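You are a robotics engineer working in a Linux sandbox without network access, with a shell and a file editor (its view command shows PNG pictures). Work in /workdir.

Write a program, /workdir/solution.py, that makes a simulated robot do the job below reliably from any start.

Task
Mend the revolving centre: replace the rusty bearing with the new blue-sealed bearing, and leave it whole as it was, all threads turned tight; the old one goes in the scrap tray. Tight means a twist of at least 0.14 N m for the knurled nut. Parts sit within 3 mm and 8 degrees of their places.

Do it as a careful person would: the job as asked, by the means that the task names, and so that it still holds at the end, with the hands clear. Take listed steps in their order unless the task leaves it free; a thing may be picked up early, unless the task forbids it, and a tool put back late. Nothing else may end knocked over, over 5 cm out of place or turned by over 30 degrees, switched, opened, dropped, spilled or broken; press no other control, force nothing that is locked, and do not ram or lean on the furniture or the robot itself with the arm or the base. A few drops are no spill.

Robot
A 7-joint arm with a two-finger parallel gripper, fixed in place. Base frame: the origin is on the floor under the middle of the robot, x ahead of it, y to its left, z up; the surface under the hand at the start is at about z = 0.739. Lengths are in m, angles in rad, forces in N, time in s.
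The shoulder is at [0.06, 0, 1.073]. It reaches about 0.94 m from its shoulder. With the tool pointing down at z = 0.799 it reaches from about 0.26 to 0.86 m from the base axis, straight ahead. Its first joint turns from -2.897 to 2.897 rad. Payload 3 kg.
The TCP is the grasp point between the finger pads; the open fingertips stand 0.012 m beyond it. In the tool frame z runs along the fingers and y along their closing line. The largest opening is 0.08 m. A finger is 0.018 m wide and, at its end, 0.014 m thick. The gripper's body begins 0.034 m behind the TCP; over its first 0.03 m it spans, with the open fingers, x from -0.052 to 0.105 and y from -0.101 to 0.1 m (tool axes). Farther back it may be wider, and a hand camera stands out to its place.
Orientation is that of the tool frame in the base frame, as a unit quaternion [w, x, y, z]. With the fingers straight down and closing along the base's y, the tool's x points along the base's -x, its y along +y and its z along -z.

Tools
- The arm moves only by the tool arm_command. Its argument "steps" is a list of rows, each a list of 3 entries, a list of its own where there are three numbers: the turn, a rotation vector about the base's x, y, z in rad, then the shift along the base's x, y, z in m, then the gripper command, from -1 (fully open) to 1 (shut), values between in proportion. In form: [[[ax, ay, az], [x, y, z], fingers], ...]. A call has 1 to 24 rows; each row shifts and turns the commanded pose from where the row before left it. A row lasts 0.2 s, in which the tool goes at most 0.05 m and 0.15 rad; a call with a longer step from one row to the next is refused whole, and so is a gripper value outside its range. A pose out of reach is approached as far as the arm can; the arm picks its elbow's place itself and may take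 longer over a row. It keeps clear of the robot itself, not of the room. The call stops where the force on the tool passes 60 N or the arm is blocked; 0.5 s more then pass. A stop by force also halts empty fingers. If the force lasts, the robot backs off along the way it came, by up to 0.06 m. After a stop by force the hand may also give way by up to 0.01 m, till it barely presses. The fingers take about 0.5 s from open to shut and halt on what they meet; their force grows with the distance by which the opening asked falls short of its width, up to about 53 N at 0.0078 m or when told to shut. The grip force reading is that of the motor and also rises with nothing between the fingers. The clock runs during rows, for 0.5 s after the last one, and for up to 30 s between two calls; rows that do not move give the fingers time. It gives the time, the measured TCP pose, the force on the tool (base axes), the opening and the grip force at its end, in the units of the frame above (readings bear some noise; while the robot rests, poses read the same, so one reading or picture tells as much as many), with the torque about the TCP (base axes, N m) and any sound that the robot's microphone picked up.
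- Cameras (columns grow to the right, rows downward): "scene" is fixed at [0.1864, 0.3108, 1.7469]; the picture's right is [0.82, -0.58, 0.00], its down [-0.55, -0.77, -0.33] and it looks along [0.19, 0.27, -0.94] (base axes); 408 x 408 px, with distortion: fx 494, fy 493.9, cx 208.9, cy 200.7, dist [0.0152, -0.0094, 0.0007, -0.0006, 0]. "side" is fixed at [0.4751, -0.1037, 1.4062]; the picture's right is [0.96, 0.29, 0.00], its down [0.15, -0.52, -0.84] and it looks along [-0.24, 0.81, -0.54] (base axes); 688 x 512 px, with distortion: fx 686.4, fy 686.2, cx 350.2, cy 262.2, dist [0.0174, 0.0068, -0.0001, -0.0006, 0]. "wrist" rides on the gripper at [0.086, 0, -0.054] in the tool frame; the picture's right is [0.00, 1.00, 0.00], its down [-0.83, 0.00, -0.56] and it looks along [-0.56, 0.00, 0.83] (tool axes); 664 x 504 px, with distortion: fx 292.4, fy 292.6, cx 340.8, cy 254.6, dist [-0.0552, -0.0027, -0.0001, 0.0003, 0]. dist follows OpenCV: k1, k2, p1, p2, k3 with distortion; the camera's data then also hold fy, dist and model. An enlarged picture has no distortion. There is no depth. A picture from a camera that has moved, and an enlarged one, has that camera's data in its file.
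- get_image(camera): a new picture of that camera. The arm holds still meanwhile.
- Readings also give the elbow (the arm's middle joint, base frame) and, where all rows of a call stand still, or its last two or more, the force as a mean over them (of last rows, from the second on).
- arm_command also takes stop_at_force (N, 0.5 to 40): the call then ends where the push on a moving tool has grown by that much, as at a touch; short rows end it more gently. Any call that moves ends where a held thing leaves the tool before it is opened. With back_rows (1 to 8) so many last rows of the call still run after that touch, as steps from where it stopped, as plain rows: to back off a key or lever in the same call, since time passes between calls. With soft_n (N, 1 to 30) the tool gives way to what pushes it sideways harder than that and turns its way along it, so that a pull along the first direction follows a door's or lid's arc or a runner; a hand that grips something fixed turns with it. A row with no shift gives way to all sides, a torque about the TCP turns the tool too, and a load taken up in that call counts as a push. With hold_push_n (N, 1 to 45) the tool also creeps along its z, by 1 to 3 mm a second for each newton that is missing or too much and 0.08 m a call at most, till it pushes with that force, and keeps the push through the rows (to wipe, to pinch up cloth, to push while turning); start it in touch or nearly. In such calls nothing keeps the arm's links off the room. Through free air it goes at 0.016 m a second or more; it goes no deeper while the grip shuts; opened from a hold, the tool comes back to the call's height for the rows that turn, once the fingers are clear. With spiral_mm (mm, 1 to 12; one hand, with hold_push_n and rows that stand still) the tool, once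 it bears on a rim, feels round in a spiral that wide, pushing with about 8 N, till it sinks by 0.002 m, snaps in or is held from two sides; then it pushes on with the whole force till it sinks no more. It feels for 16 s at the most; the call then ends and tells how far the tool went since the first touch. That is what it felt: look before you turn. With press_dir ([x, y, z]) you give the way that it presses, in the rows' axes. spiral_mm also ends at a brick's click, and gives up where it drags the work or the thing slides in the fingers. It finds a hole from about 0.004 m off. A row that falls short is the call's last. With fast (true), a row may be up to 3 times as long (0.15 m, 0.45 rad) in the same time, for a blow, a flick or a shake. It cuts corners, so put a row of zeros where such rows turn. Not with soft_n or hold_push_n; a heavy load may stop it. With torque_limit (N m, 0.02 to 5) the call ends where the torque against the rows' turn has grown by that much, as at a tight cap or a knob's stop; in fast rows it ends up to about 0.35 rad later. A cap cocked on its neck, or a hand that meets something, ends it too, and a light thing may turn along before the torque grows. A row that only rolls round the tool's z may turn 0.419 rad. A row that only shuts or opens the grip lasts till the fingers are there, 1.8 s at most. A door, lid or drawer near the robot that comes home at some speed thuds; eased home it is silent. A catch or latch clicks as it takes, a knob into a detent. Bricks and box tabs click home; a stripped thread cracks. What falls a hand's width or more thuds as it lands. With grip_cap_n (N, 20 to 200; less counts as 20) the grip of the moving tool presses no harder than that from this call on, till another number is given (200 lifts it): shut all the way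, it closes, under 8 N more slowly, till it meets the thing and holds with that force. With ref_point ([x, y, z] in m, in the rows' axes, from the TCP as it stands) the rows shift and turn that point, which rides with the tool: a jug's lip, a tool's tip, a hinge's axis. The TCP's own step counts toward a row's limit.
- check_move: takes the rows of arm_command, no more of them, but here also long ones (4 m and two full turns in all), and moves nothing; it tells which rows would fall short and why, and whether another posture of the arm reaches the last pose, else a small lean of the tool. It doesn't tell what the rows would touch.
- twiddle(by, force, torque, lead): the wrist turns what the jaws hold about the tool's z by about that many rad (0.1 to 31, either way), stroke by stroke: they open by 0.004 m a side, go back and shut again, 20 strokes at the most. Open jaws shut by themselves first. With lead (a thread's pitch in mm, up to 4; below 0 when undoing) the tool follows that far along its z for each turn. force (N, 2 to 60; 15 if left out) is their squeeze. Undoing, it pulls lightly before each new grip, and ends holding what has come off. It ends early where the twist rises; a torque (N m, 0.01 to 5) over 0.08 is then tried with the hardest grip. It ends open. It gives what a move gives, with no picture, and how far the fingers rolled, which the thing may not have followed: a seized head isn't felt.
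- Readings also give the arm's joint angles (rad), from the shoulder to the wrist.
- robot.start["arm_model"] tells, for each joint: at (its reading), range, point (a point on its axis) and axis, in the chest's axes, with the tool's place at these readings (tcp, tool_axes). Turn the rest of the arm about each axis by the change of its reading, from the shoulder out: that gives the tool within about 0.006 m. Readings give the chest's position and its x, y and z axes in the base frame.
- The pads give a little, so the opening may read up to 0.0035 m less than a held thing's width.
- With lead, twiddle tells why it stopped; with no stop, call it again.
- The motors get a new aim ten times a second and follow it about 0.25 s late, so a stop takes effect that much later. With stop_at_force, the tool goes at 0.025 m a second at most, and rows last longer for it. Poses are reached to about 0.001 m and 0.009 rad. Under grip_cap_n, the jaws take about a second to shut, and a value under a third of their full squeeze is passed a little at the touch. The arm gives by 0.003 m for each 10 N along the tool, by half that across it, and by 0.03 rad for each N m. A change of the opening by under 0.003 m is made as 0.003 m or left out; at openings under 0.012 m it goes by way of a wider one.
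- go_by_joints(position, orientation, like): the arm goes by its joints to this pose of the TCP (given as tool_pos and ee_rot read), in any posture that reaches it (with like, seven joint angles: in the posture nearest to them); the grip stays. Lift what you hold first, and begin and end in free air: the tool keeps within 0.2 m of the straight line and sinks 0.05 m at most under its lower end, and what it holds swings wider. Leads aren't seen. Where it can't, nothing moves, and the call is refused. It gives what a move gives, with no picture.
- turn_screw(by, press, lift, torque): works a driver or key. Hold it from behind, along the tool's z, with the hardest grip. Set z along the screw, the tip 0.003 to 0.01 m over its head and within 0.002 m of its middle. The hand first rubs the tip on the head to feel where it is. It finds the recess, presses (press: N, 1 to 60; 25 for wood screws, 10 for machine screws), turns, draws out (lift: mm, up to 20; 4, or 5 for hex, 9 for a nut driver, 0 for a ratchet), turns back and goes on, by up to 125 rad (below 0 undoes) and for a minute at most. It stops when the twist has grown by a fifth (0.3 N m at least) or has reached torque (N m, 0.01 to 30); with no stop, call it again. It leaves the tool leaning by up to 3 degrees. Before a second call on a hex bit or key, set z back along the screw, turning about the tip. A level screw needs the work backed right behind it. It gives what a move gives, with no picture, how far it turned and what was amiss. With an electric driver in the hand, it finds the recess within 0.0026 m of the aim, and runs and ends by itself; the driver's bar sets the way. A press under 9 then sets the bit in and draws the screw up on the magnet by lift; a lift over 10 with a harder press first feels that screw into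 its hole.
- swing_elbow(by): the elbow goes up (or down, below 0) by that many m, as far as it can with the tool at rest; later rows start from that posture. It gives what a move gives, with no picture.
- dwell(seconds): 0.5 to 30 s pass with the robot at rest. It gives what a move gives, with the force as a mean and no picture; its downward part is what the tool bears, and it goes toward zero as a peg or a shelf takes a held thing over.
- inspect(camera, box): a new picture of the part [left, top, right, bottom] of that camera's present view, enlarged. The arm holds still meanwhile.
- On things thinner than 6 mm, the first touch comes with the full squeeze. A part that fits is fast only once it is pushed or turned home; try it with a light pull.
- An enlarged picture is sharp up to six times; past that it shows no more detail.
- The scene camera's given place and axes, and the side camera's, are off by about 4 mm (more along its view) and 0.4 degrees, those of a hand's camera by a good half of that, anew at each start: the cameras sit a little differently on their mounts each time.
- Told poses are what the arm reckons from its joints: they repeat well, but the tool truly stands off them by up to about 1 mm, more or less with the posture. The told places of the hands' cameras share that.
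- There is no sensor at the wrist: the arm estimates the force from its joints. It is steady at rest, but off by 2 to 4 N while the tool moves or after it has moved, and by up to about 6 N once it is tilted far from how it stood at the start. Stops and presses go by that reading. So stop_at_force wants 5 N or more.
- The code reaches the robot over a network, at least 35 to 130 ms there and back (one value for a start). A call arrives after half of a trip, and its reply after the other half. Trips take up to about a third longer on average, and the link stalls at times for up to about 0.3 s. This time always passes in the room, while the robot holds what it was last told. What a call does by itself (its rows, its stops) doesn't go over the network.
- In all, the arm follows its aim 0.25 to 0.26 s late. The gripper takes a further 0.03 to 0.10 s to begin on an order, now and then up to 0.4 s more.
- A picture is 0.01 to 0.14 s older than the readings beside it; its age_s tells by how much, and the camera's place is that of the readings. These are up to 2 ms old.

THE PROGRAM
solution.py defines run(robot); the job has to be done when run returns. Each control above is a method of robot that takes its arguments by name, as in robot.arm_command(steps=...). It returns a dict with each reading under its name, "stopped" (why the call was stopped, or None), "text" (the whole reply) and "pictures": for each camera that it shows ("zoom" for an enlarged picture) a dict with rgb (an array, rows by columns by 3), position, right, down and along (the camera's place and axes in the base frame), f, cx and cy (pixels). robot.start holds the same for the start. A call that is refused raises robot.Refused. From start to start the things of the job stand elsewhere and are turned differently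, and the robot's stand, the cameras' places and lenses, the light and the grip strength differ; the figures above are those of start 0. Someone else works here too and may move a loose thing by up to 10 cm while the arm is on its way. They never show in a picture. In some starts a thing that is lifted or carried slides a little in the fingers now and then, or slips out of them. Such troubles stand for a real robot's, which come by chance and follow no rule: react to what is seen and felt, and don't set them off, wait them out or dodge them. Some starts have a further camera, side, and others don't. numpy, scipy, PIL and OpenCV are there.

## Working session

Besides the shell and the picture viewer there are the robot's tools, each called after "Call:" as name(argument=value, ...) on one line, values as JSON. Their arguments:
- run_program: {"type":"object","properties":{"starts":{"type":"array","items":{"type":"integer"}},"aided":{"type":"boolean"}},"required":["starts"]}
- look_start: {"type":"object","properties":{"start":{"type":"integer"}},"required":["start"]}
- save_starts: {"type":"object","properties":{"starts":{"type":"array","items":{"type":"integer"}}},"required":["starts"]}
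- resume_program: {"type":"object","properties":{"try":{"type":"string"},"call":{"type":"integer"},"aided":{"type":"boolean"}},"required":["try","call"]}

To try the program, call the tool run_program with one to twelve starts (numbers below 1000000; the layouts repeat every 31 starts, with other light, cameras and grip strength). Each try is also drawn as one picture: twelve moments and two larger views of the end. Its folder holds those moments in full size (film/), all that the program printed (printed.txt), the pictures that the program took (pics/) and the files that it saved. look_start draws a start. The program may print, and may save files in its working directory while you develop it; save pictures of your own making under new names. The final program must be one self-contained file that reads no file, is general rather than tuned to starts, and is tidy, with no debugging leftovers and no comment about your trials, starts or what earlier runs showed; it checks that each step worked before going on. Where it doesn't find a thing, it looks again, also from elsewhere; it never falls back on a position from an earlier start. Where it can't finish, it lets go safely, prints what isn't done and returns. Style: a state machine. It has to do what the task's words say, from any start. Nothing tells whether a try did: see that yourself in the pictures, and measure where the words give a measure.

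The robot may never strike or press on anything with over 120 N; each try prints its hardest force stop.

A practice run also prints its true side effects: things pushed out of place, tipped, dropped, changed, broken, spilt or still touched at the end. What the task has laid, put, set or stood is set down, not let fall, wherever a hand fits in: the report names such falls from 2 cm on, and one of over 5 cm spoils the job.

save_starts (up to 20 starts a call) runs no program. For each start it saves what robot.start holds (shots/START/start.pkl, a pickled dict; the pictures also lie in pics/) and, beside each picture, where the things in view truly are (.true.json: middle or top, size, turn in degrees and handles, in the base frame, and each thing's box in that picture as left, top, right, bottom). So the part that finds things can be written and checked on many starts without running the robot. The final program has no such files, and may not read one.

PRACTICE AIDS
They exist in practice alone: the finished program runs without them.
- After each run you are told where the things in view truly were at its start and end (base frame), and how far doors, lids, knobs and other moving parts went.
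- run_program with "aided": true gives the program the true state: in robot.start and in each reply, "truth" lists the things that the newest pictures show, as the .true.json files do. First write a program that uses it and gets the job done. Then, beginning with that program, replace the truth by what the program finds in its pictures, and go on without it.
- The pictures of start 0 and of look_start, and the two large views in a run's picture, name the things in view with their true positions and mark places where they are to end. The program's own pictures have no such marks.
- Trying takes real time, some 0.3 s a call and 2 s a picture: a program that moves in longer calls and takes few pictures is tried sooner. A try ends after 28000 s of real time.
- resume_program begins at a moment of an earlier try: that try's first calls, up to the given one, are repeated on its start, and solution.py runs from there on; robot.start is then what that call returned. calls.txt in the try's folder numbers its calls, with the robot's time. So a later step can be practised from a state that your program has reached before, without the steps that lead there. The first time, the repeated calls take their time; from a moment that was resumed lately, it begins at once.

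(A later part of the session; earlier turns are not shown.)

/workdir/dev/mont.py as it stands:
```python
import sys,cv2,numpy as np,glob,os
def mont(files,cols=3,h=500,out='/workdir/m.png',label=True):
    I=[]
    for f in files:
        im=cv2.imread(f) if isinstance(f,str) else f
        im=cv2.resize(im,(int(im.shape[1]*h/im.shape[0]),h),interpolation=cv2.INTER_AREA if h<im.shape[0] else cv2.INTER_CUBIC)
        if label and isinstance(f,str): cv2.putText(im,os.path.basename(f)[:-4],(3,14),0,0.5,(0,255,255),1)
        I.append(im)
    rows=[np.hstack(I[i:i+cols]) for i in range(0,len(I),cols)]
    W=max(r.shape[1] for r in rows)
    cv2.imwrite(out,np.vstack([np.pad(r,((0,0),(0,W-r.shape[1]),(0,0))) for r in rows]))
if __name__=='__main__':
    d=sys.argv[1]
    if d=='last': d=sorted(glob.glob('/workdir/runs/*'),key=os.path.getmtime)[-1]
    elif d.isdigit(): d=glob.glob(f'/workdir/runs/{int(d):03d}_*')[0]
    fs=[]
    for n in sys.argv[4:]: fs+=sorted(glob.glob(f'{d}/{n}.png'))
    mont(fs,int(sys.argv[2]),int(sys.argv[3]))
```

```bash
            arm.feel(arm.aim.shifted(-self.held_height() * UP))
            self.let_go()
        next(self.lookouts())
        return State.DONE

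    # ---- moving

    def travel(self, goal):
        """Take the hand, and what it holds, over the things on the table to a pose."""
        arm = self.arm
        load = [self.hold(self.part.shape.hulls()[0])] if self.hold else []
        for _ in range(2):
            way = self.bench.way(arm.aim, goal, arm.opening, load) if self.bench.fixture else [goal]
            stopped = arm.move(*way)
            if not stopped:
                return
        raise Failure(f"the arm was stopped on its way: {stopped}")

    def lookouts(self):
        """Stand the arm so that a camera has the table in view, and name it; in one way after another."""
        scene = View(self.eyes.lenses["scene"])
        middle = azimuth(self.bench.fixture.p if self.bench.fixture else scene.on_level(scene.middle, ROUGH_TABLE))
        for camera, reach, aside, roll in (("wrist", 0.55, -0.1, 0.0), ("wrist", 0.55, 0.3, -0.3),
                                           ("scene", 0.4, 0.9, 0.0), ("wrist", 0.4, 0.0, 0.0),
                                           ("wrist", 0.72, -0.25, 1.3), ("wrist", 0.72, 0.25, -1.3)):
            self.travel(hand_pose(SHOULDER + reach * heading(middle + aside) - 0.015 * UP, roll))
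            yield camera

    def held_height(self):
        return (self.arm.pose @ self.hold).p[2] - self.bench.table

    def held_square(self):
        """Whether the part sits in the hand as it must to go onto the spindle."""
        return self.hold.tilt < 0.07 and abs(self.hold.p[0]) < 5 * MM and abs(self.hold.p[2] - self.part.grip) < 5 * MM

    def over_spindle(self):
        """Height at which the foot of the held part is clear of the spindle and what is on it."""
        return (NUT.seat + NUT.shape.height if self.part is HEAD else SPINDLE.height) + 7 * MM

    def lined_up(self, height):
        """The pose of the hand that has the held part upright on the spindle's axis, at this height."""
        hand = hand_pose(self.bench.fixture.p)
        hand = hand.turned(swing((hand @ self.hold).axis, UP), hand.p)
        return hand.shifted(self.bench.fixture.p + height * UP - (hand @ self.hold).p)

    def work_along(self, height):
        """Ease the held part up or down its seat. Twisting it to and fro keeps the force low."""
        arm = self.arm
        way = 1 if height > self.part.seat else -1
        marks = [self.held_height()]
        for _ in range(40):
            load = arm.force - self.unloaded
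            against, left = -way * load[2], way * (height - marks[-1])
            if left < 0.7 * MM and (way > 0 or against > 9):
                return True
            if left < -1.5 * MM or len(marks) > 5 and way * (marks[-1] - marks[-6]) < MM:
                break
            step = np.clip((16 - against) * 0.3 * MM, 0, 4 * MM)
            give = 0.08 * MM * (load - np.clip(load, -2, 2)) * FLAT
            twist = turn((-0.55 if roll_of(arm.aim) > 0.2 else 0.55) * UP)
            swerve = arm.pose.turned(twist, (arm.pose @ self.hold).p).p - arm.pose.p
            goal = Pose(arm.aim.p + swerve + give + way * step * UP, twist @ arm.aim.R)
            if arm.follow(between(arm.aim, goal)):
                break
            marks.append(self.held_height())
        return False

    # ---- looking

    def find_fixture(self, view, camera):
        """The green thing that has the head standing on it."""
        green = view.coloured("green")
        spots = view.blobs(green, ROUGH_TABLE + 0.015, 0.07, 0.2)
        for spot in sorted(spots, key=lambda spot: length(spot - SHOULDER))[:3]:
            guesses = [Pose(spot - 0.015 * UP, turn(yaw * UP)) for yaw in np.arange(0, np.pi, 0.25)]
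            covers = [hull + HEAD.seat * UP for hull in HEAD.shape.hulls()]
            rough = match_colour(view, green, FIXTURE.hulls()[:2], guesses, covers)
            if rough.score < 0.55:
                continue
            head = Pose(rough.pose.p + HEAD.seat * UP)
            close = self.eyes.look(head(HEAD.shape.middle), 0.06, camera)
            fit = match(HEAD.shape, close, [head], grid(0.02, 0.02, 0.018), [0.01] * 3 + [0] * 3)
            if fit.score > 0.5:
                found = Pose(fit.pose.p - HEAD.seat * UP, rough.pose.R)
                return Pose(found.p, match_colour(view, green, FIXTURE.hulls()[:2], [found], covers).pose.R)
        return None

    def find_tray(self, view):
        red = view.coloured("red")
        guesses = [Pose(spot - 0.025 * UP, turn(yaw * UP)) for yaw in np.arange(0, np.pi, 0.25)
                   for spot in view.blobs(red, self.bench.table + 0.025, 0.1, 0.3)]
        fit = match_colour(view, red, TRAY.hulls(), guesses)
        return fit.pose if fit.score > 0.7 else None

    def find_leaflet(self, view):
        green, middle = view.coloured("green"), LEAFLET_GREENS[0].mean(0)
        guesses = [Pose(spot, turn(yaw * UP)) @ Pose(-middle) for yaw in np.arange(0, 2 * np.pi, 0.07)
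                   for spot in view.blobs(green, self.bench.table + middle[2], 0.07, 0.2)
                   if length(spot - self.bench.fixture.p) > 0.09]
        fit = match_colour(view, green, LEAFLET_GREENS, guesses)
        return fit.pose if fit.score > 0.55 else None

    def check_tray(self):
        """Find the tray again from where the hand is."""
        tray = self.find_tray(self.eyes.look())
        self.bench.tray = tray or self.bench.tray
        return tray is not None

    def find_part(self, part, spots, camera, spread=0.02):
        """Look closely at each spot for a part that may lie in any way, and note where it is."""
        shape = part.shape
        axes = [UP] + [np.sin(tilt) * out + np.cos(tilt) * UP for tilt in np.radians([15, 30, 50, 70, 90])
                       for out in circle(int(np.sin(tilt) * (72 if part is HEAD else 30)) + 2)]
        for spot in spots:
            if self.eyes.box(camera, spot, shape.size) is None:
                continue
            view = self.eyes.look(spot, shape.size + spread, camera)
            guesses = []
            for axis in axes:
                pose = Pose(np.zeros(3), swing(UP, axis)) @ Pose(-shape.middle)
                level = self.bench.table - pose(shape.hulls()[0])[:, 2].min()
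                guesses.append(pose.shifted(view.on_level(view.project(spot), level)))
            fit = match(shape, view, guesses, grid(spread, spread, 0), [0.01] * 3 + [0.2, 0.2, 0])
            if fit.score > GOOD_FIT and self.is_part(part, view, fit.pose):
                self.bench.places[part] = self.right_way_up(part, fit.pose)
                return True
        return False

    def is_part(self, part, view, pose):
        """Whether a fit rests on or near the table and has the right colour."""
        lowest = pose(part.shape.hulls()[0])[:, 2].min() - self.bench.table
        face = part.shape.height * (pose.local(view.camera.p)[2] > 0) * UP
        blue = view.lookup(view.coloured("blue"), pose(0.75 * part.shape.radius * circle(24) + face)).mean()
        return -0.015 < lowest < 0.12 and (part not in (BLUE, RUSTY) or (blue > 0.2) == (part is BLUE))

    @staticmethod
    def right_way_up(part, pose):
        """Rings are alike on both faces: count the lower one as the foot."""
        if part is not HEAD and pose.axis[2] < 0:
            return pose @ Pose(part.shape.height * UP, turn([np.pi, 0, 0]))
        return pose

    def measure(self, part):
        """Go near to where the part should be and measure its pose. Forgets its place if it isn't there."""
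        arm, bench = self.arm, self.bench
        pose = bench.places.get(part)
        if pose is None:
            return None
        self.last_seen = pose.p
        shape, shifts, slack = part.shape, grid(0.015, 0.015, 0.009), [0.01] * 3 + [0.1, 0.1, 0]
        lying = Pose(pose(shape.middle) * FLAT + bench.table * UP)
        guesses, first_look = [pose, lying], False
        if bench.on_spindle(part, pose):
            first_look = self.tries == 1 and self.goal is not Goal.FITTED
            guesses, shape = [Pose(bench.fixture.p * FLAT + pose.p[2] * UP)], shape.on_shaft()
            slack = [0.01] * 3 + [0.0 if first_look else 0.01] * 2 + [0]
        for hand in list(bench.viewpoints(part, pose, 0.0)):
            arm.jaws = WIDE_OPEN
            self.travel(hand)
            view = self.eyes.look(pose(shape.middle), shape.size + 0.012)
            fit = match(shape, view, guesses, shifts, slack)
            if fit.score > GOOD_FIT and self.is_part(part, view, fit.pose):
                bench.places[part] = self.right_way_up(part, fit.pose)
                if first_look:
                    error = fit.pose.p - part.seat * UP - bench.fixture.p
                    trust = np.ones(3) if part is HEAD else np.array([0.6, 0.6, 0.0 if part is NUT else 0.6])
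                    bench.fixture = bench.fixture.shifted(trust * error)
                return bench.places[part]
            if fit.score < 0.3:
                break
        del bench.places[part]
        return None

    def measure_hold(self):
        """Measure how the part sits between the fingers."""
        shape = self.part.shape
        view = self.eyes.look((self.arm.pose @ self.hold)(shape.middle), shape.size + 0.008)
        pitch = np.arctan2(self.hold.axis[0], self.hold.axis[2])
        square = Pose(self.hold.p * [1, 0, 1], turn([0, pitch, 0]))
        guesses = [view.tool @ square.turned(turn([0, by, 0]), 8 * MM * UP) for by in np.arange(-4, 5) * 0.07]
        fit = match(shape, view, guesses, grid(0.009, 0, 0.009, MM) @ view.tool.R.T, [0.01, 3e-4, 0.01, 0.003, 0.1, 0])
        if fit.score > GOOD_FIT:
            self.hold = view.tool.inverse() @ fit.pose
        return fit.score > GOOD_FIT

    def plan_set_down(self):
        arm, bench = self.arm, self.bench
        if self.part is RUSTY:
            spots = bench.tray(np.array(sorted(grid(0.024, 0.012, 0, 0.012), key=length)) + TRAY_FLOOR * UP)
        else:
            spots = bench.parking_spots(self.part, arm.pose.p)[:30:3]
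        hand = bench.plan_set_down(self.part, self.hold, arm.opening + 0.012, spots, roll_of(arm.aim))
        if hand is None:
            raise Failure(f"there is no room to set the {self.part.name} down")
        return hand


def run(robot):
    Job(robot).run()
E
cat > dev/dbg.py <<'E'


# ======================================================================= development only
import pickle as _pk, time as _time, traceback as _tb
np.set_printoptions(precision=1, suppress=True, linewidth=200)
_G = dict(n=0, T={}, t=0.0, job=None, calls=0)
_NAMES = {'head': 'centre head', 'spacer': 'bearing spacer'}
_VERBOSE = VERBOSE
class _Spy:
    def __init__(s, r): s.r = r; s.start = r.start; s.Refused = r.Refused; s.note(r.start)
    def note(s, rep):
        for t in rep.get('truth') or []: _G['T'][t['name']] = dict(t, at=rep.get('t', _G['t']))
        _G['t'] = rep.get('t', _G['t'])
    def __getattr__(s, k):
        def f(**kw):
            rep = getattr(s.r, k)(**kw); s.note(rep); _G['calls'] += 1
            if k == 'inspect': _G['pic'] = rep['pictures']['zoom']; return rep
            ex = [x for x in rep['text'].split('\n') if x.split(':')[0] not in ('t','tool_pos','ee_rot','force','torque','opening','grasp_force','joint angles','elbow','chest position','chest axes','mean force',"joints allow a turn about the tool's z of")]
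            if 'tool_pos' in rep and (ex or _VERBOSE):
                j = _G['job']; O = j.bench.fixture.p if j and j.bench.fixture else 0
                print('     .', _G['calls'], k[:7], len(kw.get('steps', [])), 't%.1f' % rep['t'], (np.array(rep['tool_pos']) - O) * 1e3, 'lag', (j.arm.aim.p - rep['tool_pos']) * 1e3, 'F', np.array(rep['force']), 'Tz %.2f' % rep['torque'][2], 'o%.1f g%.0f' % (rep['opening'] * 1e3, rep['grasp_force']), 'j', np.array(rep['joint angles']), ' | '.join(ex).replace("the force on the tool changed by as much as was asked; the commanded pose now lies on the row's line, as far along as the tool got", 'TOUCH'))
            return rep
        return f
def _truth(part):
    t = _G['T'].get(_NAMES.get(part.name, part.name)); j = _G['job']
    return '' if not t or not j.bench.fixture else f"true {(np.array(t['centre']) - j.bench.fixture.p) * 1e3} tilt {t['tilt']} @{t['at']:.0f}"
_look = Eyes.look
def _look2(s, point=None, radius=None, camera='wrist'):
    v = _look(s, point, radius, camera); _G['n'] += 1; v.n = _G['n']; b = _G['job'].bench
    P = lambda p: p and (p.p, p.R)
    d = dict(_G['pic']); d['rgb'] = cv2.imencode('.jpg', np.asarray(d['rgb'])[:, :, ::-1], [1, 97])[1]
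    _pk.dump(dict(pic=d, camera=P(v.camera), tool=P(v.tool), hidden=np.packbits(v.hidden), T=dict(_G['T']), cam=camera, wide=point is None, opening=s.arm.opening, fixture=P(b.fixture), tray=P(b.tray), leaflet=P(b.leaflet), places={k.name: P(p) for k, p in b.places.items()}, part=_G['job'].steps and _G['job'].part.name), open(f'v{v.n:03d}.pkl', 'wb'))
    return v
Eyes.look = _look2
_match = match
def match(shape, view, guesses, shifts, slack):
    t = _time.process_time(); f = _match(shape, view, guesses, shifts, slack); j = _G['job']
    O = j.bench.fixture.p if j.bench.fixture else 0
    im = (np.sqrt(view.rgb[:, :, ::-1]) * 16).astype(np.uint8).copy()
    for p in view.trace(shape, f.pose)[1]: cv2.circle(im, tuple(np.round(p).astype(int).tolist()), 1, (0, 255, 0), -1)
    cv2.putText(im, '%.2f' % f.score, (560, 30), 0, 1, (0, 255, 255), 2); cv2.imwrite(f'f{view.n:03d}.jpg', im)
    mid = f.pose(getattr(shape, 'middle', np.zeros(3)))
    print(f'   fit v{view.n} {_tb.extract_stack()[-2].name} {f.score:.2f} mid', (mid - O) * 1e3, 'tilt %.1f' % np.degrees(f.pose.tilt), 'tool', view.tool.local(f.pose.p) * 1e3 if view.tool else '', _truth(j.part), 'cpu %.1f' % (_time.process_time() - t))
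    return f
_mc = match_colour
def match_colour(view, *a, **k):
    f = _mc(view, *a, **k); n = _tb.extract_stack()[-2].name
    t = _G['T'].get(dict(find_tray='scrap tray', find_leaflet='centre leaflet', find_fixture='centre head').get(n))
    print(f'   col v{view.n} {n} {f.score:.2f}', f.pose and (f.pose(np.array([0, .0965 * (n == 'find_leaflet'), 0])) * 1e3, round(np.degrees(np.arctan2(f.pose.R[1, 0], f.pose.R[0, 0])))), t and (t['centre'], t['yaw']))
    return f
for _s in State:
    if _s is not State.DONE:
        def _w(fn, name):
            def g(self):
                print(f"{name} t={_G['t']:.0f} c={_G['calls']} cpu={_time.process_time():.0f}", self.steps and (self.part.name + ' ' + self.goal.name + ' ' + _truth(self.part)))
                return fn(self)
            return g
        setattr(Job, _s.name.lower(), _w(getattr(Job, _s.name.lower()), _s.name))
def run(robot):
    j = _G['job'] = Job(_Spy(robot))
    try: j.run()
    except Exception: print('EXC', _tb.format_exc())
    print('END t=%.0f' % _G['t'], 'left', len(j.steps), 'fixture', j.bench.fixture and j.bench.fixture.p * 1e3)
    for p in (HEAD, NUT, RED, SPACER, BLUE, RUSTY): print('  ', p.name, _truth(p))
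E
cat > dev/build.sh <<'E'
#!/bin/sh
# usage: build.sh final | dbg [verbose 0/1] [extra file]
cd /workdir; cat src/*.py > solution.py
if [ "$1" != final ]; then
  printf '\n\nimport builtins as _b\n_LOG=open("log.txt","w")\ndef print(*a):\n    _b.print(*a,file=_LOG,flush=True)\n    if str(a[0]).split()[0] in ("The","Stopping:","EXC","END"): _b.print(*a)\n' >> solution.py
  sed "s/= VERBOSE/= ${2:-1}/" dev/dbg.py >> solution.py; [ -n "$3" ] && cat "$3" >> solution.py
fi
python3 -m py_compile solution.py && wc -l solution.py
E
chmod +x dev/build.sh; dev/build.sh dbg
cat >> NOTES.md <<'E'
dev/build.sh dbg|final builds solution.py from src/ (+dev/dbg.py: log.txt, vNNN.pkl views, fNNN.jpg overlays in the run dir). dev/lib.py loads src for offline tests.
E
cat > /tmp/p.py <<'E'
import sys; sys.path.insert(0,'dev')
from lib import *
for st in range(31):
    T={t['name']:t for c in ('scene','side','wrist') if os.path.exists(f'shots/{st}/pics/000_{c}.true.json') for t in json.load(open(f'shots/{st}/pics/000_{c}.true.json'))['things']}
    h=T['centre head']; z=h['foot_top_z'][0]-.067; b=Bench(); b.fixture=Pose([*h['centre'][:2],z],turn(UP*np.radians(h['yaw'])))
    s=T['scrap']; b.tray=Pose([*s['top'][:2],z],turn(UP*np.radians(s['yaw']))); b.places[BLUE]=Pose([*T['blue-sealed bearing']['centre'][:2],z])
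    t=time.time(); g=b.plan_grasp(BLUE); t=time.time()-t
    sd=b.plan_set_down(RUSTY,Pose(.0145*UP,turn([0,np.pi,0])),.054,b.tray(np.array(sorted(grid(0.024, 0.012, 0, 0.012), key=length)) + TRAY_FLOOR * UP),0)
    print(st,T['blue-sealed bearing']['tilt'],'r %.3f'%length((b.places[BLUE].p-SHOULDER)[:2]),g and ('roll %.1f lean %.2f'%(roll_of(g.pose),np.arcsin(g.pose.R[2,0])),g.pose.local(b.places[BLUE].p)*1e3,round(g.opening,3)),'%.1fs'%t,'| tray r %.3f'%length((b.tray.p-SHOULDER)[:2]),sd and (round(roll_of(sd),1),b.tray.local(sd.p)*1e3))
E
python3 /tmp/p.py
```

```text
1308 solution.py
0 0 r 0.683 ('roll 0.6 lean -0.00', array([ 0. ,  0. , 14.5]), 0.058) 0.1s | tray r 0.588 (np.float64(-0.0), array([ 0. ,  0. , 20.5]))
1 0 r 0.623 ('roll -0.0 lean -0.00', array([ 0. ,  0. , 14.5]), 0.058) 0.0s | tray r 0.702 (np.float64(0.5), array([ 0. ,  0. , 20.5]))
2 0 r 0.827 ('roll 3.0 lean 0.30', array([-1.77, -0.  , 15.48]), 0.058) 0.1s | tray r 0.722 (np.float64(-0.0), array([ 0. ,  0. , 20.5]))
3 0 r 0.581 ('roll -0.0 lean -0.00', array([ 0. ,  0. , 14.5]), 0.058) 0.0s | tray r 0.518 (np.float64(-0.0), array([ 0. ,  0. , 20.5]))
4 0 r 0.671 ('roll -0.0 lean -0.00', array([ 0. ,  0. , 14.5]), 0.058) 0.0s | tray r 0.742 (np.float64(-0.0), array([ 0. ,  0. , 20.5]))
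5 0 r 0.746 ('roll -0.0 lean -0.00', array([ 0. ,  0. , 14.5]), 0.058) 0.0s | tray r 0.742 (np.float64(-0.0), array([ 0. ,  0. , 20.5]))
6 0 r 0.813 ('roll 2.4 lean 0.20', array([-1.19, -0.  , 14.8 ]), 0.058) 0.1s | tray r 0.607 (np.float64(0.8), array([ 0. ,  0. , 20.5]))
7 0 r 0.677 ('roll 0.6 lean -0.00', array([ 0. ,  0. , 14.5]), 0.058) 0.1s | tray r 0.533 (np.float64(-0.0), array([ 0. ,  0. , 20.5]))
8 0 r 0.781 ('roll -0.2 lean -0.00', array([ 0. ,  0. , 14.5]), 0.058) 0.1s | tray r 0.777 (np.float64(0.0), array([ 0. ,  0. , 20.5]))
9 0 r 0.656 ('roll 0.4 lean -0.00', array([ 0. ,  0. , 14.5]), 0.058) 0.1s | tray r 0.614 (np.float64(-0.0), array([ 0. ,  0. , 20.5]))
10 0 r 0.553 ('roll -0.0 lean -0.00', array([ 0. ,  0. , 14.5]), 0.058) 0.0s | tray r 0.714 (np.float64(-0.0), array([ 0. ,  0. , 20.5]))
11 0 r 0.694 ('roll 0.8 lean -0.00', array([ 0. ,  0. , 14.5]), 0.058) 0.1s | tray r 0.694 (np.float64(0.0), array([ 0. ,  0. , 20.5]))
12 0 r 0.681 ('roll -0.0 lean -0.00', array([ 0. ,  0. , 14.5]), 0.058) 0.0s | tray r 0.774 (np.float64(-0.0), array([ 0. ,  0. , 20.5]))
13 0 r 0.616 ('roll -0.0 lean -0.00', array([ 0. ,  0. , 14.5]), 0.058) 0.0s | tray r 0.766 (np.float64(-0.0), array([ 0. ,  0. , 20.5]))
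14 0 r 0.501 ('roll -0.0 lean -0.00', array([ 0. ,  0. , 14.5]), 0.058) 0.0s | tray r 0.670 (np.float64(-0.0), array([ 0. ,  0. , 20.5]))
15 0 r 0.585 ('roll -0.0 lean -0.00', array([ 0. ,  0. , 14.5]), 0.058) 0.0s | tray r 0.737 (np.float64(-0.1), array([ 0. ,  0. , 20.5]))
16 0 r 0.657 ('roll 1.0 lean -0.00', array([ 0. ,  0. , 14.5]), 0.058) 0.1s | tray r 0.655 (np.float64(-0.0), array([ 0. ,  0. , 20.5]))
17 0 r 0.845 None 1.2s | tray r 0.726 (np.float64(-0.0), array([ 0. ,  0. , 20.5]))
18 0 r 0.686 ('roll -0.0 lean -0.00', array([ 0. ,  0. , 14.5]), 0.058) 0.1s | tray r 0.544 (np.float64(-0.0), array([ 0. ,  0. , 20.5]))
19 0 r 0.709 ('roll 0.8 lean -0.00', array([ 0. ,  0. , 14.5]), 0.058) 0.1s | tray r 0.712 (np.float64(-0.1), array([ 0. ,  0. , 20.5]))
20 0 r 0.686 ('roll -0.0 lean -0.00', array([ 0. ,  0. , 14.5]), 0.058) 0.0s | tray r 0.780 (np.float64(-0.0), array([ 0. ,  0. , 20.5]))
21 0 r 0.760 ('roll -0.0 lean -0.00', array([ 0. ,  0. , 14.5]), 0.058) 0.1s | tray r 0.754 (np.float64(0.0), array([ 0. ,  0. , 20.5]))
22 0 r 0.590 ('roll -0.0 lean -0.00', array([ 0. ,  0. , 14.5]), 0.058) 0.0s | tray r 0.684 (np.float64(-0.0), array([ 0. ,  0. , 20.5]))
23 0 r 0.541 ('roll -0.0 lean -0.00', array([ 0. ,  0. , 14.5]), 0.058) 0.0s | tray r 0.772 (np.float64(0.5), array([ 0. ,  0. , 20.5]))
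24 0 r 0.575 ('roll -0.0 lean -0.00', array([ 0. ,  0. , 14.5]), 0.058) 0.0s | tray r 0.695 (np.float64(-0.0), array([ 0. ,  0. , 20.5]))
25 0 r 0.679 ('roll 0.6 lean -0.00', array([ 0. ,  0. , 14.5]), 0.058) 0.1s | tray r 0.711 (np.float64(0.0), array([ 0. ,  0. , 20.5]))
26 0 r 0.812 ('roll 2.0 lean 0.40', array([-2.34,  0.  , 16.1 ]), 0.058) 0.2s | tray r 0.752 (np.float64(-0.0), array([ 0. ,  0. , 20.5]))
27 0 r 0.633 ('roll -0.6 lean -0.00', array([ 0. ,  0. , 14.5]), 0.058) 0.1s | tray r 0.715 (np.float64(-0.4), array([ 0. ,  0. , 20.5]))
28 0 r 0.618 ('roll -0.0 lean -0.00', array([ 0. ,  0. , 14.5]), 0.058) 0.0s | tray r 0.658 (np.float64(-0.0), array([ 0. ,  0. , 20.5]))
29 0 r 0.625 ('roll -0.0 lean -0.00', array([ 0. ,  0. , 14.5]), 0.058) 0.0s | tray r 0.732 (np.float64(-0.0), array([ 0. ,  0. , 20.5]))
30 0 r 0.683 ('roll -0.0 lean -0.00', array([ 0. ,  0. , 14.5]), 0.058) 0.0s | tray r 0.795 (np.float64(-0.0), array([  0. , -12. ,  20.5]))
```

Call:
run_program(starts=[1,12,14,7], aided=true)

```text
start 1: the program crashed; ended at 332 s after 226 calls; force stops 0; side effects: none; picture: runs/020_start1/film.png
truly, at the start (base frame, m): blue-sealed bearing middle [0.606, 0.3, 0.75], turned 157.0 degrees; centre head middle [0.507, 0.579, 0.851], turned -56.0 degrees; scrap top [0.588, 0.463, 0.75], turned 20.0 degrees
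truly, at the end (base frame, m): thrust washer middle [0.507, 0.579, 0.808], turned -56.0 degrees; blue-sealed bearing middle [0.606, 0.3, 0.75], turned 157.0 degrees; bearing spacer middle [0.507, 0.579, 0.831], turned -56.0 degrees; red-sealed bearing middle [0.507, 0.579, 0.844], turned -56.0 degrees; centre head middle [0.368, 0.62, 0.784], turned -14.0 degrees; knurled nut middle [0.507, 0.579, 0.856], turned -38.0 degrees; rusty bearing middle [0.507, 0.579, 0.817], turned -56.0 degrees; scrap top [0.588, 0.463, 0.75], turned 20.0 degrees; scrap tray middle [0.588, 0.463, 0.761], turned 20.0 degrees; centre leaflet middle [0.739, 0.627, 0.876], turned -52.0 degrees
Stopping: too many tries with the knurled nut
END t=332 left 9 fixture [507.  578.5 743.4]
Traceback (most recent call last):
  File "solution.py", line 1308, in run
    for p in (HEAD, NUT, RED, SPACER, BLUE, RUSTY): print('  ', p.name, _truth(p))
                                                    ~~~~~^^^^^^^^^^^^^^^^^^^^^^^^^
  File "solution.py", line 1244, in print
    if str(a[0]).split()[0] in ("The","Stopping:","EXC","END"): _b.print(*a)
       ~~~~~~~~~~~~~~~~~^^^
IndexError: list index out of range

start 12: the program crashed; ended at 65 s after 44 calls; force stops 0; side effects: none; picture: runs/020_start12/film.png
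truly, at the start (base frame, m): blue-sealed bearing middle [0.255, 0.653, 0.743], turned -156.0 degrees; centre head middle [0.251, 0.762, 0.844], turned -35.0 degrees; scrap top [0.52, 0.622, 0.743], turned -35.0 degrees
truly, at the end (base frame, m): blue-sealed bearing middle [0.255, 0.653, 0.743], turned -156.0 degrees; bearing spacer middle [0.251, 0.762, 0.824], turned -35.0 degrees; red-sealed bearing middle [0.251, 0.762, 0.837], turned -35.0 degrees; centre head middle [0.11, 0.722, 0.777], turned 6.0 degrees; knurled nut middle [0.251, 0.762, 0.848], turned -35.0 degrees; rusty bearing middle [0.251, 0.762, 0.81], turned -35.0 degrees; scrap top [0.52, 0.622, 0.743], turned -35.0 degrees; scrap tray middle [0.52, 0.622, 0.754], turned -35.0 degrees
Stopping: the hand can't get at the knurled nut
END t=65 left 9 fixture [251.1 762.2 737.5]
Traceback (most recent call last):
  File "solution.py", line 1308, in run
    for p in (HEAD, NUT, RED, SPACER, BLUE, RUSTY): print('  ', p.name, _truth(p))
                                                    ~~~~~^^^^^^^^^^^^^^^^^^^^^^^^^
  File "solution.py", line 1244, in print
    if str(a[0]).split()[0] in ("The","Stopping:","EXC","END"): _b.print(*a)
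       ~~~~~~~~~~~~~~~~~^^^
IndexError: list index out of range

start 14: the program crashed; ended at 126 s after 87 calls; force stops 0; side effects: none; picture: runs/020_start14/film.png
truly, at the start (base frame, m): blue-sealed bearing middle [0.42, 0.348, 0.755], turned 2.0 degrees; centre head middle [0.463, 0.552, 0.857], turned -59.0 degrees; scrap top [0.651, 0.315, 0.755], turned -59.0 degrees
truly, at the end (base frame, m): blue-sealed bearing middle [0.42, 0.348, 0.755], turned 2.0 degrees; bearing spacer middle [0.463, 0.552, 0.836], turned -59.0 degrees; red-sealed bearing middle [0.463, 0.552, 0.849], turned -59.0 degrees; centre head middle [0.604, 0.513, 0.79], turned -70.0 degrees; knurled nut middle [0.463, 0.552, 0.863], turned -113.0 degrees; rusty bearing middle [0.463, 0.552, 0.822], turned -59.0 degrees; scrap top [0.651, 0.315, 0.755], turned -59.0 degrees; scrap tray middle [0.651, 0.315, 0.767], turned -59.0 degrees
Stopping: the hand can't get at the knurled nut
END t=126 left 9 fixture [462.5 553.1 750.4]
Traceback (most recent call last):
  File "solution.py", line 1308, in run
    for p in (HEAD, NUT, RED, SPACER, BLUE, RUSTY): print('  ', p.name, _truth(p))
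                                                    ~~~~~^^^^^^^^^^^^^^^^^^^^^^^^^
  File "solution.py", line 1244, in print
    if str(a[0]).split()[0] in ("The","Stopping:","EXC","END"): _b.print(*a)
       ~~~~~~~~~~~~~~~~~^^^
IndexError: list index out of range

start 7: the program crashed; ended at 135 s after 72 calls; force stops 0; side effects: none; picture: runs/020_start7/film.png
truly, at the start (base frame, m): blue-sealed bearing middle [0.647, 0.337, 0.752], turned 20.0 degrees; centre head middle [0.598, 0.447, 0.853], turned -76.0 degrees; scrap top [0.482, 0.325, 0.752], turned -16.0 degrees; scrap tray middle [0.482, 0.325, 0.763], turned -16.0 degrees
truly, at the end (base frame, m): blue-sealed bearing middle [0.647, 0.337, 0.752], turned 20.0 degrees; bearing spacer middle [0.598, 0.447, 0.833], turned -76.0 degrees; red-sealed bearing middle [0.598, 0.447, 0.846], turned -76.0 degrees; centre head middle [0.458, 0.487, 0.786], turned -34.0 degrees; knurled nut middle [0.598, 0.447, 0.857], turned -76.0 degrees; rusty bearing middle [0.598, 0.447, 0.819], turned -76.0 degrees; scrap top [0.482, 0.325, 0.752], turned -16.0 degrees; scrap tray middle [0.482, 0.325, 0.763], turned -16.0 degrees
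Stopping: the hand can't get at the knurled nut
END t=135 left 9 fixture [597.9 446.6 745.8]
Traceback (most recent call last):
  File "solution.py", line 1308, in run
    for p in (HEAD, NUT, RED, SPACER, BLUE, RUSTY): print('  ', p.name, _truth(p))
                                                    ~~~~~^^^^^^^^^^^^^^^^^^^^^^^^^
  File "solution.py", line 1244, in print
    if str(a[0]).split()[0] in ("The","Stopping:","EXC","END"): _b.print(*a)
       ~~~~~~~~~~~~~~~~~^^^
IndexError: list index out of range
```

```bash
cd /workdir && sed -i 's/str(a\[0\]).split()\[0\]/str(a[0]).split(" ")[0]/' dev/build.sh; wc -l src/*; head -64 runs/020_start14/log.txt | cut -c1-200; echo; grep -v '^     \.' runs/020_start12/log.txt | tail -14 | cut -c1-200; python3 - <<'E'
import sys,glob; sys.path.insert(0,'dev')
from mont import mont
mont(sorted(glob.glob('runs/020_start12/f0*.jpg'))[-12:],4,330)
E
```

```text
  110 src/00_head.py
  146 src/10_shapes.py
  211 src/20_vision.py
  128 src/30_arm.py
  170 src/40_bench.py
  472 src/50_job.py
 1237 total
SURVEY t=0 c=0 cpu=1 head PARKED 
     . 1 arm_com 1 t0.8 [ 401.    87.1 1123.8] lag [ 0.  -0.1 -0.1] F [0.  0.  0.1] Tz 0.00 o50.0 g0 j [ 0.2 -0.7  0.   2.5  0.   1.2  0.2] 
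     . 2 arm_com 8 t3.0 [ 487.3  347.4 1057.9] lag [-0.4 -0.6  0.1] F [-0.1  0.3  0.6] Tz 0.09 o50.0 g0 j [ 0.4  0.   0.2  2.1 -0.   1.   0. ] 
   fit v1 calibrate 0.93 mid [ 485.7  347.4 1060.2] tilt 0.4 tool [ 1.4  1.  -2.5]  cpu 0.2
     . 4 arm_com 1 t4.3 [ 486.5  347.  1057.6] lag [ 0.4 -0.2  0.4] F [0.6 0.5 1. ] Tz 0.12 o80.1 g0 j [ 0.4  0.   0.2  2.1 -0.   1.   0. ] 
     . 5 arm_com 2 t5.3 [ 486.5  347.  1057.6] lag [ 0.4 -0.2  0.4] F [0.7 0.5 0.9] Tz 0.12 o80.1 g0 j [ 0.4  0.   0.2  2.1 -0.   1.   0. ] 
   col v2 find_fixture 0.88 (array([461.3, 558.7, 739. ]), 120) ([0.463, 0.552, 0.857], -59.0)
   fit v3 find_fixture 0.89 mid [461.2 552.8 857.3] tilt 0.0 tool [-108.8  175.7  241. ]  cpu 0.3
   col v2 find_fixture 0.83 (array([461.5, 550. , 749.9]), 119) ([0.463, 0.552, 0.857], -59.0)
   col v2 find_tray 0.97 (array([653.8, 317.7, 749.9]), 122) ([0.651, 0.315, 0.767], -59.0)
   col v2 find_leaflet 0.53 (array([707.5, 723.7, 749.9]), -58) None
   fit v4 find_part 0.77 mid [ -42.6 -204.8    5.7] tilt 0.3 tool [ 53.2  43.2 307.8] true [  1.8  -0.8 107.1] tilt 0 @5 cpu 1.1
     . 9 arm_com 7 t9.4 [-143.2  -67.2  307.8] lag [0.2 0.  0.3] F [-0.3 -0.7  1.6] Tz 0.12 o80.1 g0 j [ 0.6  0.   0.5  2.1 -0.   1.   0.3] 
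   col v5 find_leaflet 0.59 (array([1012.9, 1089.5,  749.9]), 169) None
LOCATE t=9 c=10 cpu=3 head PARKED true [  1.8  -0.8 107.1] tilt 0 @9
     . 11 arm_com 7 t11.8 [  0.2  -0.7 172.4] lag [-0.2  0.7  0.3] F [0.  2.9 0.7] Tz 0.15 o80.1 g0 j [ 0.6  0.6  0.4  1.7 -0.2  0.9  0.1] 
   fit v6 measure 0.83 mid [  1.3   0.3 107.8] tilt 0.0 tool [  0.2  -0.5 104.8] true [  1.8  -0.8 107.1] tilt 0 @12 cpu 0.2
GRIP t=12 c=12 cpu=3 head PARKED true [  0.5  -1.1 106.6] tilt 0 @12
     . 13 arm_com 3 t13.2 [ -0.1   0.1 158.1] lag [ 0.1 -0.1  0.9] F [0.7 1.3 1.5] Tz 0.07 o80.1 g0 j [ 0.6  0.6  0.3  1.6 -0.3  0.9  0.2] 
     . 14 arm_com 1 t14.2 [  0.    0.1 158.2] lag [-0.  -0.1  0.8] F [0.7 1.4 1.5] Tz 0.08 o36.0 g0 j [ 0.6  0.6  0.3  1.6 -0.3  0.9  0.2] 
     . 15 arm_com 1 t15.0 [  0.    0.3 159.5] lag [-0.  -0.3 -0. ] F [1.3 1.7 1.9] Tz 0.07 o36.0 g0 j [ 0.6  0.6  0.3  1.6 -0.3  0.9  0.1] 
     . 16 arm_com 1 t15.8 [  0.    0.3 159.4] lag [-0.  -0.5 -0.8] F [1.3 1.7 1.8] Tz 0.06 o36.0 g0 j [ 0.6  0.6  0.3  1.6 -0.3  0.9  0.1] 
     . 17 arm_com 1 t16.6 [  0.   -0.4 158.4] lag [-0.   0.2  0.2] F [-0.1  1.3  2.5] Tz 0.05 o36.0 g0 j [ 0.6  0.6  0.3  1.6 -0.3  0.9  0.1] 
     . 18 arm_com 1 t17.4 [ -0.2  -0.4 158.4] lag [0.2 0.7 0.9] F [0.2 0.9 2.2] Tz 0.06 o36.0 g0 j [ 0.6  0.6  0.3  1.7 -0.3  0.9  0.1] 
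     . 19 arm_com 5 t19.0 [ -0.3  -0.2 136.3] lag [0.3 0.2 0.7] F [-2.2  1.9  3.2] Tz 0.07 o36.0 g0 j [ 0.7  0.7  0.3  1.7 -0.3  0.9  0.2] 
     . 20 arm_com 1 t20.0 [ -0.1  -0.3 136.5] lag [0.1 0.3 0.5] F [-1.9  1.8  3. ] Tz 0.06 o21.4 g43 j [ 0.7  0.7  0.3  1.7 -0.3  0.9  0.2] 
   fit v7 measure_hold 0.88 mid [  0.1   0.3 106.8] tilt 0.6 tool [ 0.3 -0.1 70. ] true [  0.5  -1.1 106.6] tilt 0 @20 cpu 0.2
PULL_OFF t=20 c=21 cpu=3 head PARKED true [  0.5  -1.1 106.6] tilt 0 @20
     . 22 arm_com 4 t21.7 [ -0.1  -0.3 139.5] lag [-0.   0.3  1.5] F [ 2.7  1.1 -5.2] Tz 0.13 o21.4 g43 j [ 0.6  0.7  0.4  1.7 -0.3  0.9 -0.4] 
     . 23 arm_com 4 t23.2 [  0.   -0.  141.3] lag [ 0.3 -0.   1.9] F [ 0.2  1.1 -5. ] Tz -0.02 o21.4 g42 j [ 0.7  0.6  0.3  1.7 -0.3  0.9  0.2] 
     . 24 arm_com 4 t24.6 [  0.3  -0.2 143.8] lag [-0.2  0.   1.8] F [ 0.1  3.8 -4.8] Tz -0.01 o21.4 g43 j [ 0.6  0.7  0.4  1.6 -0.3  0.9 -0.4] 
     . 25 arm_com 4 t26.0 [  0.6  -0.3 146.4] lag [-0.2  0.1  1.6] F [-0.4  0.3 -4. ] Tz -0.02 o21.4 g43 j [ 0.6  0.6  0.3  1.7 -0.3  0.9  0.1] 
     . 26 arm_com 4 t27.4 [  0.7   0.2 148.6] lag [-0.5 -0.2  2. ] F [-3.7 -1.8 -5. ] Tz 0.06 o21.4 g43 j [ 0.6  0.7  0.4  1.6 -0.3  0.9 -0.4] 
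     . 27 arm_com 4 t29.0 [  0.7  -0.3 151. ] lag [-0.2 -0.2  2. ] F [-4.7 -1.1 -4.5] Tz 0.01 o21.4 g43 j [ 0.6  0.6  0.3  1.6 -0.2  0.9  0.1] 
     . 28 arm_com 9 t31.4 [  1.8  -0.5 196.2] lag [-1.3  0.  -0.3] F [ 0.1  0.8 -5.4] Tz 0.15 o21.4 g43 j [ 0.6  0.6  0.4  1.6 -0.2  1.   0.1] 
SET_DOWN t=31 c=28 cpu=3 head PARKED true [  2.5  -1.1 165.6] tilt 0 @31
     . 29 arm_com 7 t33.5 [140.9 -39.9  81.9] lag [-1.1 -0.3  0.1] F [-0.7 -0.2 -4.8] Tz 0.05 o21.4 g43 j [ 0.6  0.9  0.2  1.3 -0.2  0.9  0.1] 
   fit v8 measure_hold 0.86 mid [140.4 -39.7  52.8] tilt 0.7 tool [ 1.6  0.2 69.4] true [140.5 -40.1  51.6] tilt 1 @34 cpu 0.3
     . 31 arm_com 5 t35.5 [140.8 -40.   70.2] lag [-1.  -0.2 -1.9] F [-1.7  1.8  0.6] Tz 0.05 o21.4 g43 j [ 0.6  0.9  0.2  1.3 -0.2  0.9  0.1] 
LET_GO t=36 c=31 cpu=4 head PARKED true [141.5 -41.1  39.6] tilt 1 @36
     . 32 arm_com 2 t36.5 [141.5 -39.5  70.1] lag [-0.7 -0.5  0.1] F [-1.7  2.  -3.3] Tz 0.05 o21.4 g44 j [ 0.6  1.   0.2  1.3 -0.2  0.9  0.1] 
     . 33 arm_com 1 t37.5 [141.6 -39.4  71. ] lag [-0.8 -0.6 -0.8] F [-1.1  0.5  1.9] Tz 0.05 o32.5 g0 j [ 0.6  1.   0.2  1.3 -0.2  0.9  0.1] 
     . 34 arm_com 2 t38.4 [141.3 -39.5  95.6] lag [-0.5 -0.5 -0.4] F [0.  1.5 1.2] Tz 0.07 o32.5 g0 j [ 0.6  0.9  0.2  1.3 -0.2  1.   0.1] 
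LOCATE t=38 c=34 cpu=4 head PARKED true [141.5 -40.1  39.6] tilt 0 @38
     . 35 arm_com 3 t39.7 [141.3 -39.3 117. ] lag [-0.3 -0.4 -0.6] F [-0.1  2.1  2.5] Tz -0.06 o80.1 g0 j [ 0.6  0.9  0.2  1.3 -0.2  1.   0.1] 
   fit v9 measure 0.91 mid [140.7 -38.9  40.5] tilt 0.0 tool [  0.4  -0.1 117. ] true [141.5 -40.1  39.6] tilt 0 @40 cpu 0.3
LOCATE t=40 c=36 cpu=4 knurled nut PARKED 
SEARCH t=40 c=36 cpu=4 knurled nut PARKED 
     . 37 arm_com 9 t42.6 [ -34.8 -142.3  307.6] lag [-1.3 -0.6  0. ] F [0.3 0.7 0.9] Tz 0.07 o80.1 g0 j [ 0.5  0.   0.4  2.1 -0.   1.   0. ] 
   col v10 find_tray 0.97 (array([654.7, 316.1, 750.4]), 122) ([0.651, 0.315, 0.767], -59.0)
   fit v11 find_part 0.60 mid [-22.  -31.5   9.8] tilt 67.9 tool [-86.1  64.5 300.1] true [  0.5  -1.1 112.6] tilt 0 @43 cpu 0.8
LOCATE t=43 c=39 cpu=5 knurled nut PARKED true [  0.5  -1.1 112.6] tilt 0 @43
     . 40 arm_com 8 t46.1 [-21.2 -31.   93.5] lag [-0.8 -0.5  0.2] F [0.4 1.8 1.3] Tz 0.10 o80.1 g0 j [ 0.6  0.6  0.3  1.8 -0.3  0.7  0.2] 
   fit v12 measure 0.47 mid [-20.7 -28.3   6.6] tilt 62.2 tool [ 3.   2.9 89.6] true [  0.5  -1.1 112.6] tilt 0 @43 cpu 0.3
     . 42 arm_com 10 t49.1 [-38.9 -54.6  93.7] lag [-0.8 -1.1 -0. ] F [-0.3  1.4  1.4] Tz -0.02 o80.1 g0 j [ 0.4  0.6  0.5  1.9 -0.4  0.7 -0.7] 
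   fit v13 measure 0.52 mid [-22.3 -27.9   8.7] tilt 70.8 tool [-17.3 -19.8  87.2] true [  0.5  -1.1 112.6] tilt 0 @43 cpu 0.3
     . 44 arm_com 17 t53.6 [-39.  -54.9  94.3] lag [-0.7 -0.8 -0.6] F [-0.1  1.7  1.8] Tz 0.05 o80.1 g0 j [ 0.8  0.5  0.1  2.  -0.1  0.7  1.1] 
   fit v14 measure 0.30 mid [-27.5 -30.7  13.8] tilt 67.2 tool [-5.  21.4 83. ] true [  0.5  -1.1 112.6] tilt 0 @43 cpu 0.2
SEARCH t=54 c=45 cpu=6 knurled nut PARKED true [  0.5  -1.1 112.6] tilt 0 @43
     . 46 arm_com 9 t56.4 [ -35.  -142.1  308. ] lag [-1.1 -0.8 -0.4] F [0.1 1.7 1.7] Tz 0.04 o80.1 g0 j [ 0.6  0.   0.3  2.1 -0.   1.   0. ] 
   col v15 find_tray 0.97 (array([655.8, 317.7, 750.4]), 122) ([0.651, 0.315, 0.767], -59.0)
   fit v16 find_part 0.25 mid [-20.7  40.9  20.2] tilt 67.8 tool [-143.8  105.2  290.7] true [  0.5  -1.1 112.6] tilt 0 @56 cpu 0.8
   fit v17 find_part 0.19 mid [114.8 -16.8  11.2] tilt 89.2 tool [-192.3  -22.8  297.6] true [  0.5  -1.1 112.6] tilt 0 @56 cpu 0.7
   fit v18 find_part 0.41 mid [ -42.2 -204.7   -0. ] tilt 7.9 tool [ 52.3 -37.3 313.9] true [  0.5  -1.1 112.6] tilt 0 @56 cpu 0.7

GRIP t=61 c=43 cpu=19 knurled nut PARKED true [ -0.1  -0.2 110.5] tilt 0 @41
Stopping: the hand can't get at the knurled nut
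GIVE_UP t=61 c=43 cpu=19 knurled nut PARKED true [ -0.1  -0.2 110.5] tilt 0 @41
Not done: take off the knurled nut.
Not done: take off the red-sealed bearing.
Not done: take off the spacer.
Not done: lay in the scrap tray the rusty bearing.
Not done: fit the blue-sealed bearing.
Not done: fit the spacer.
Not done: fit the red-sealed bearing.
Not done: fit the knurled nut.
Not done: fit the head.
END t=65 left 9 fixture [251.1 762.2 737.5]
   head true [-141.1  -40.2   39.5] tilt 0 @65
```

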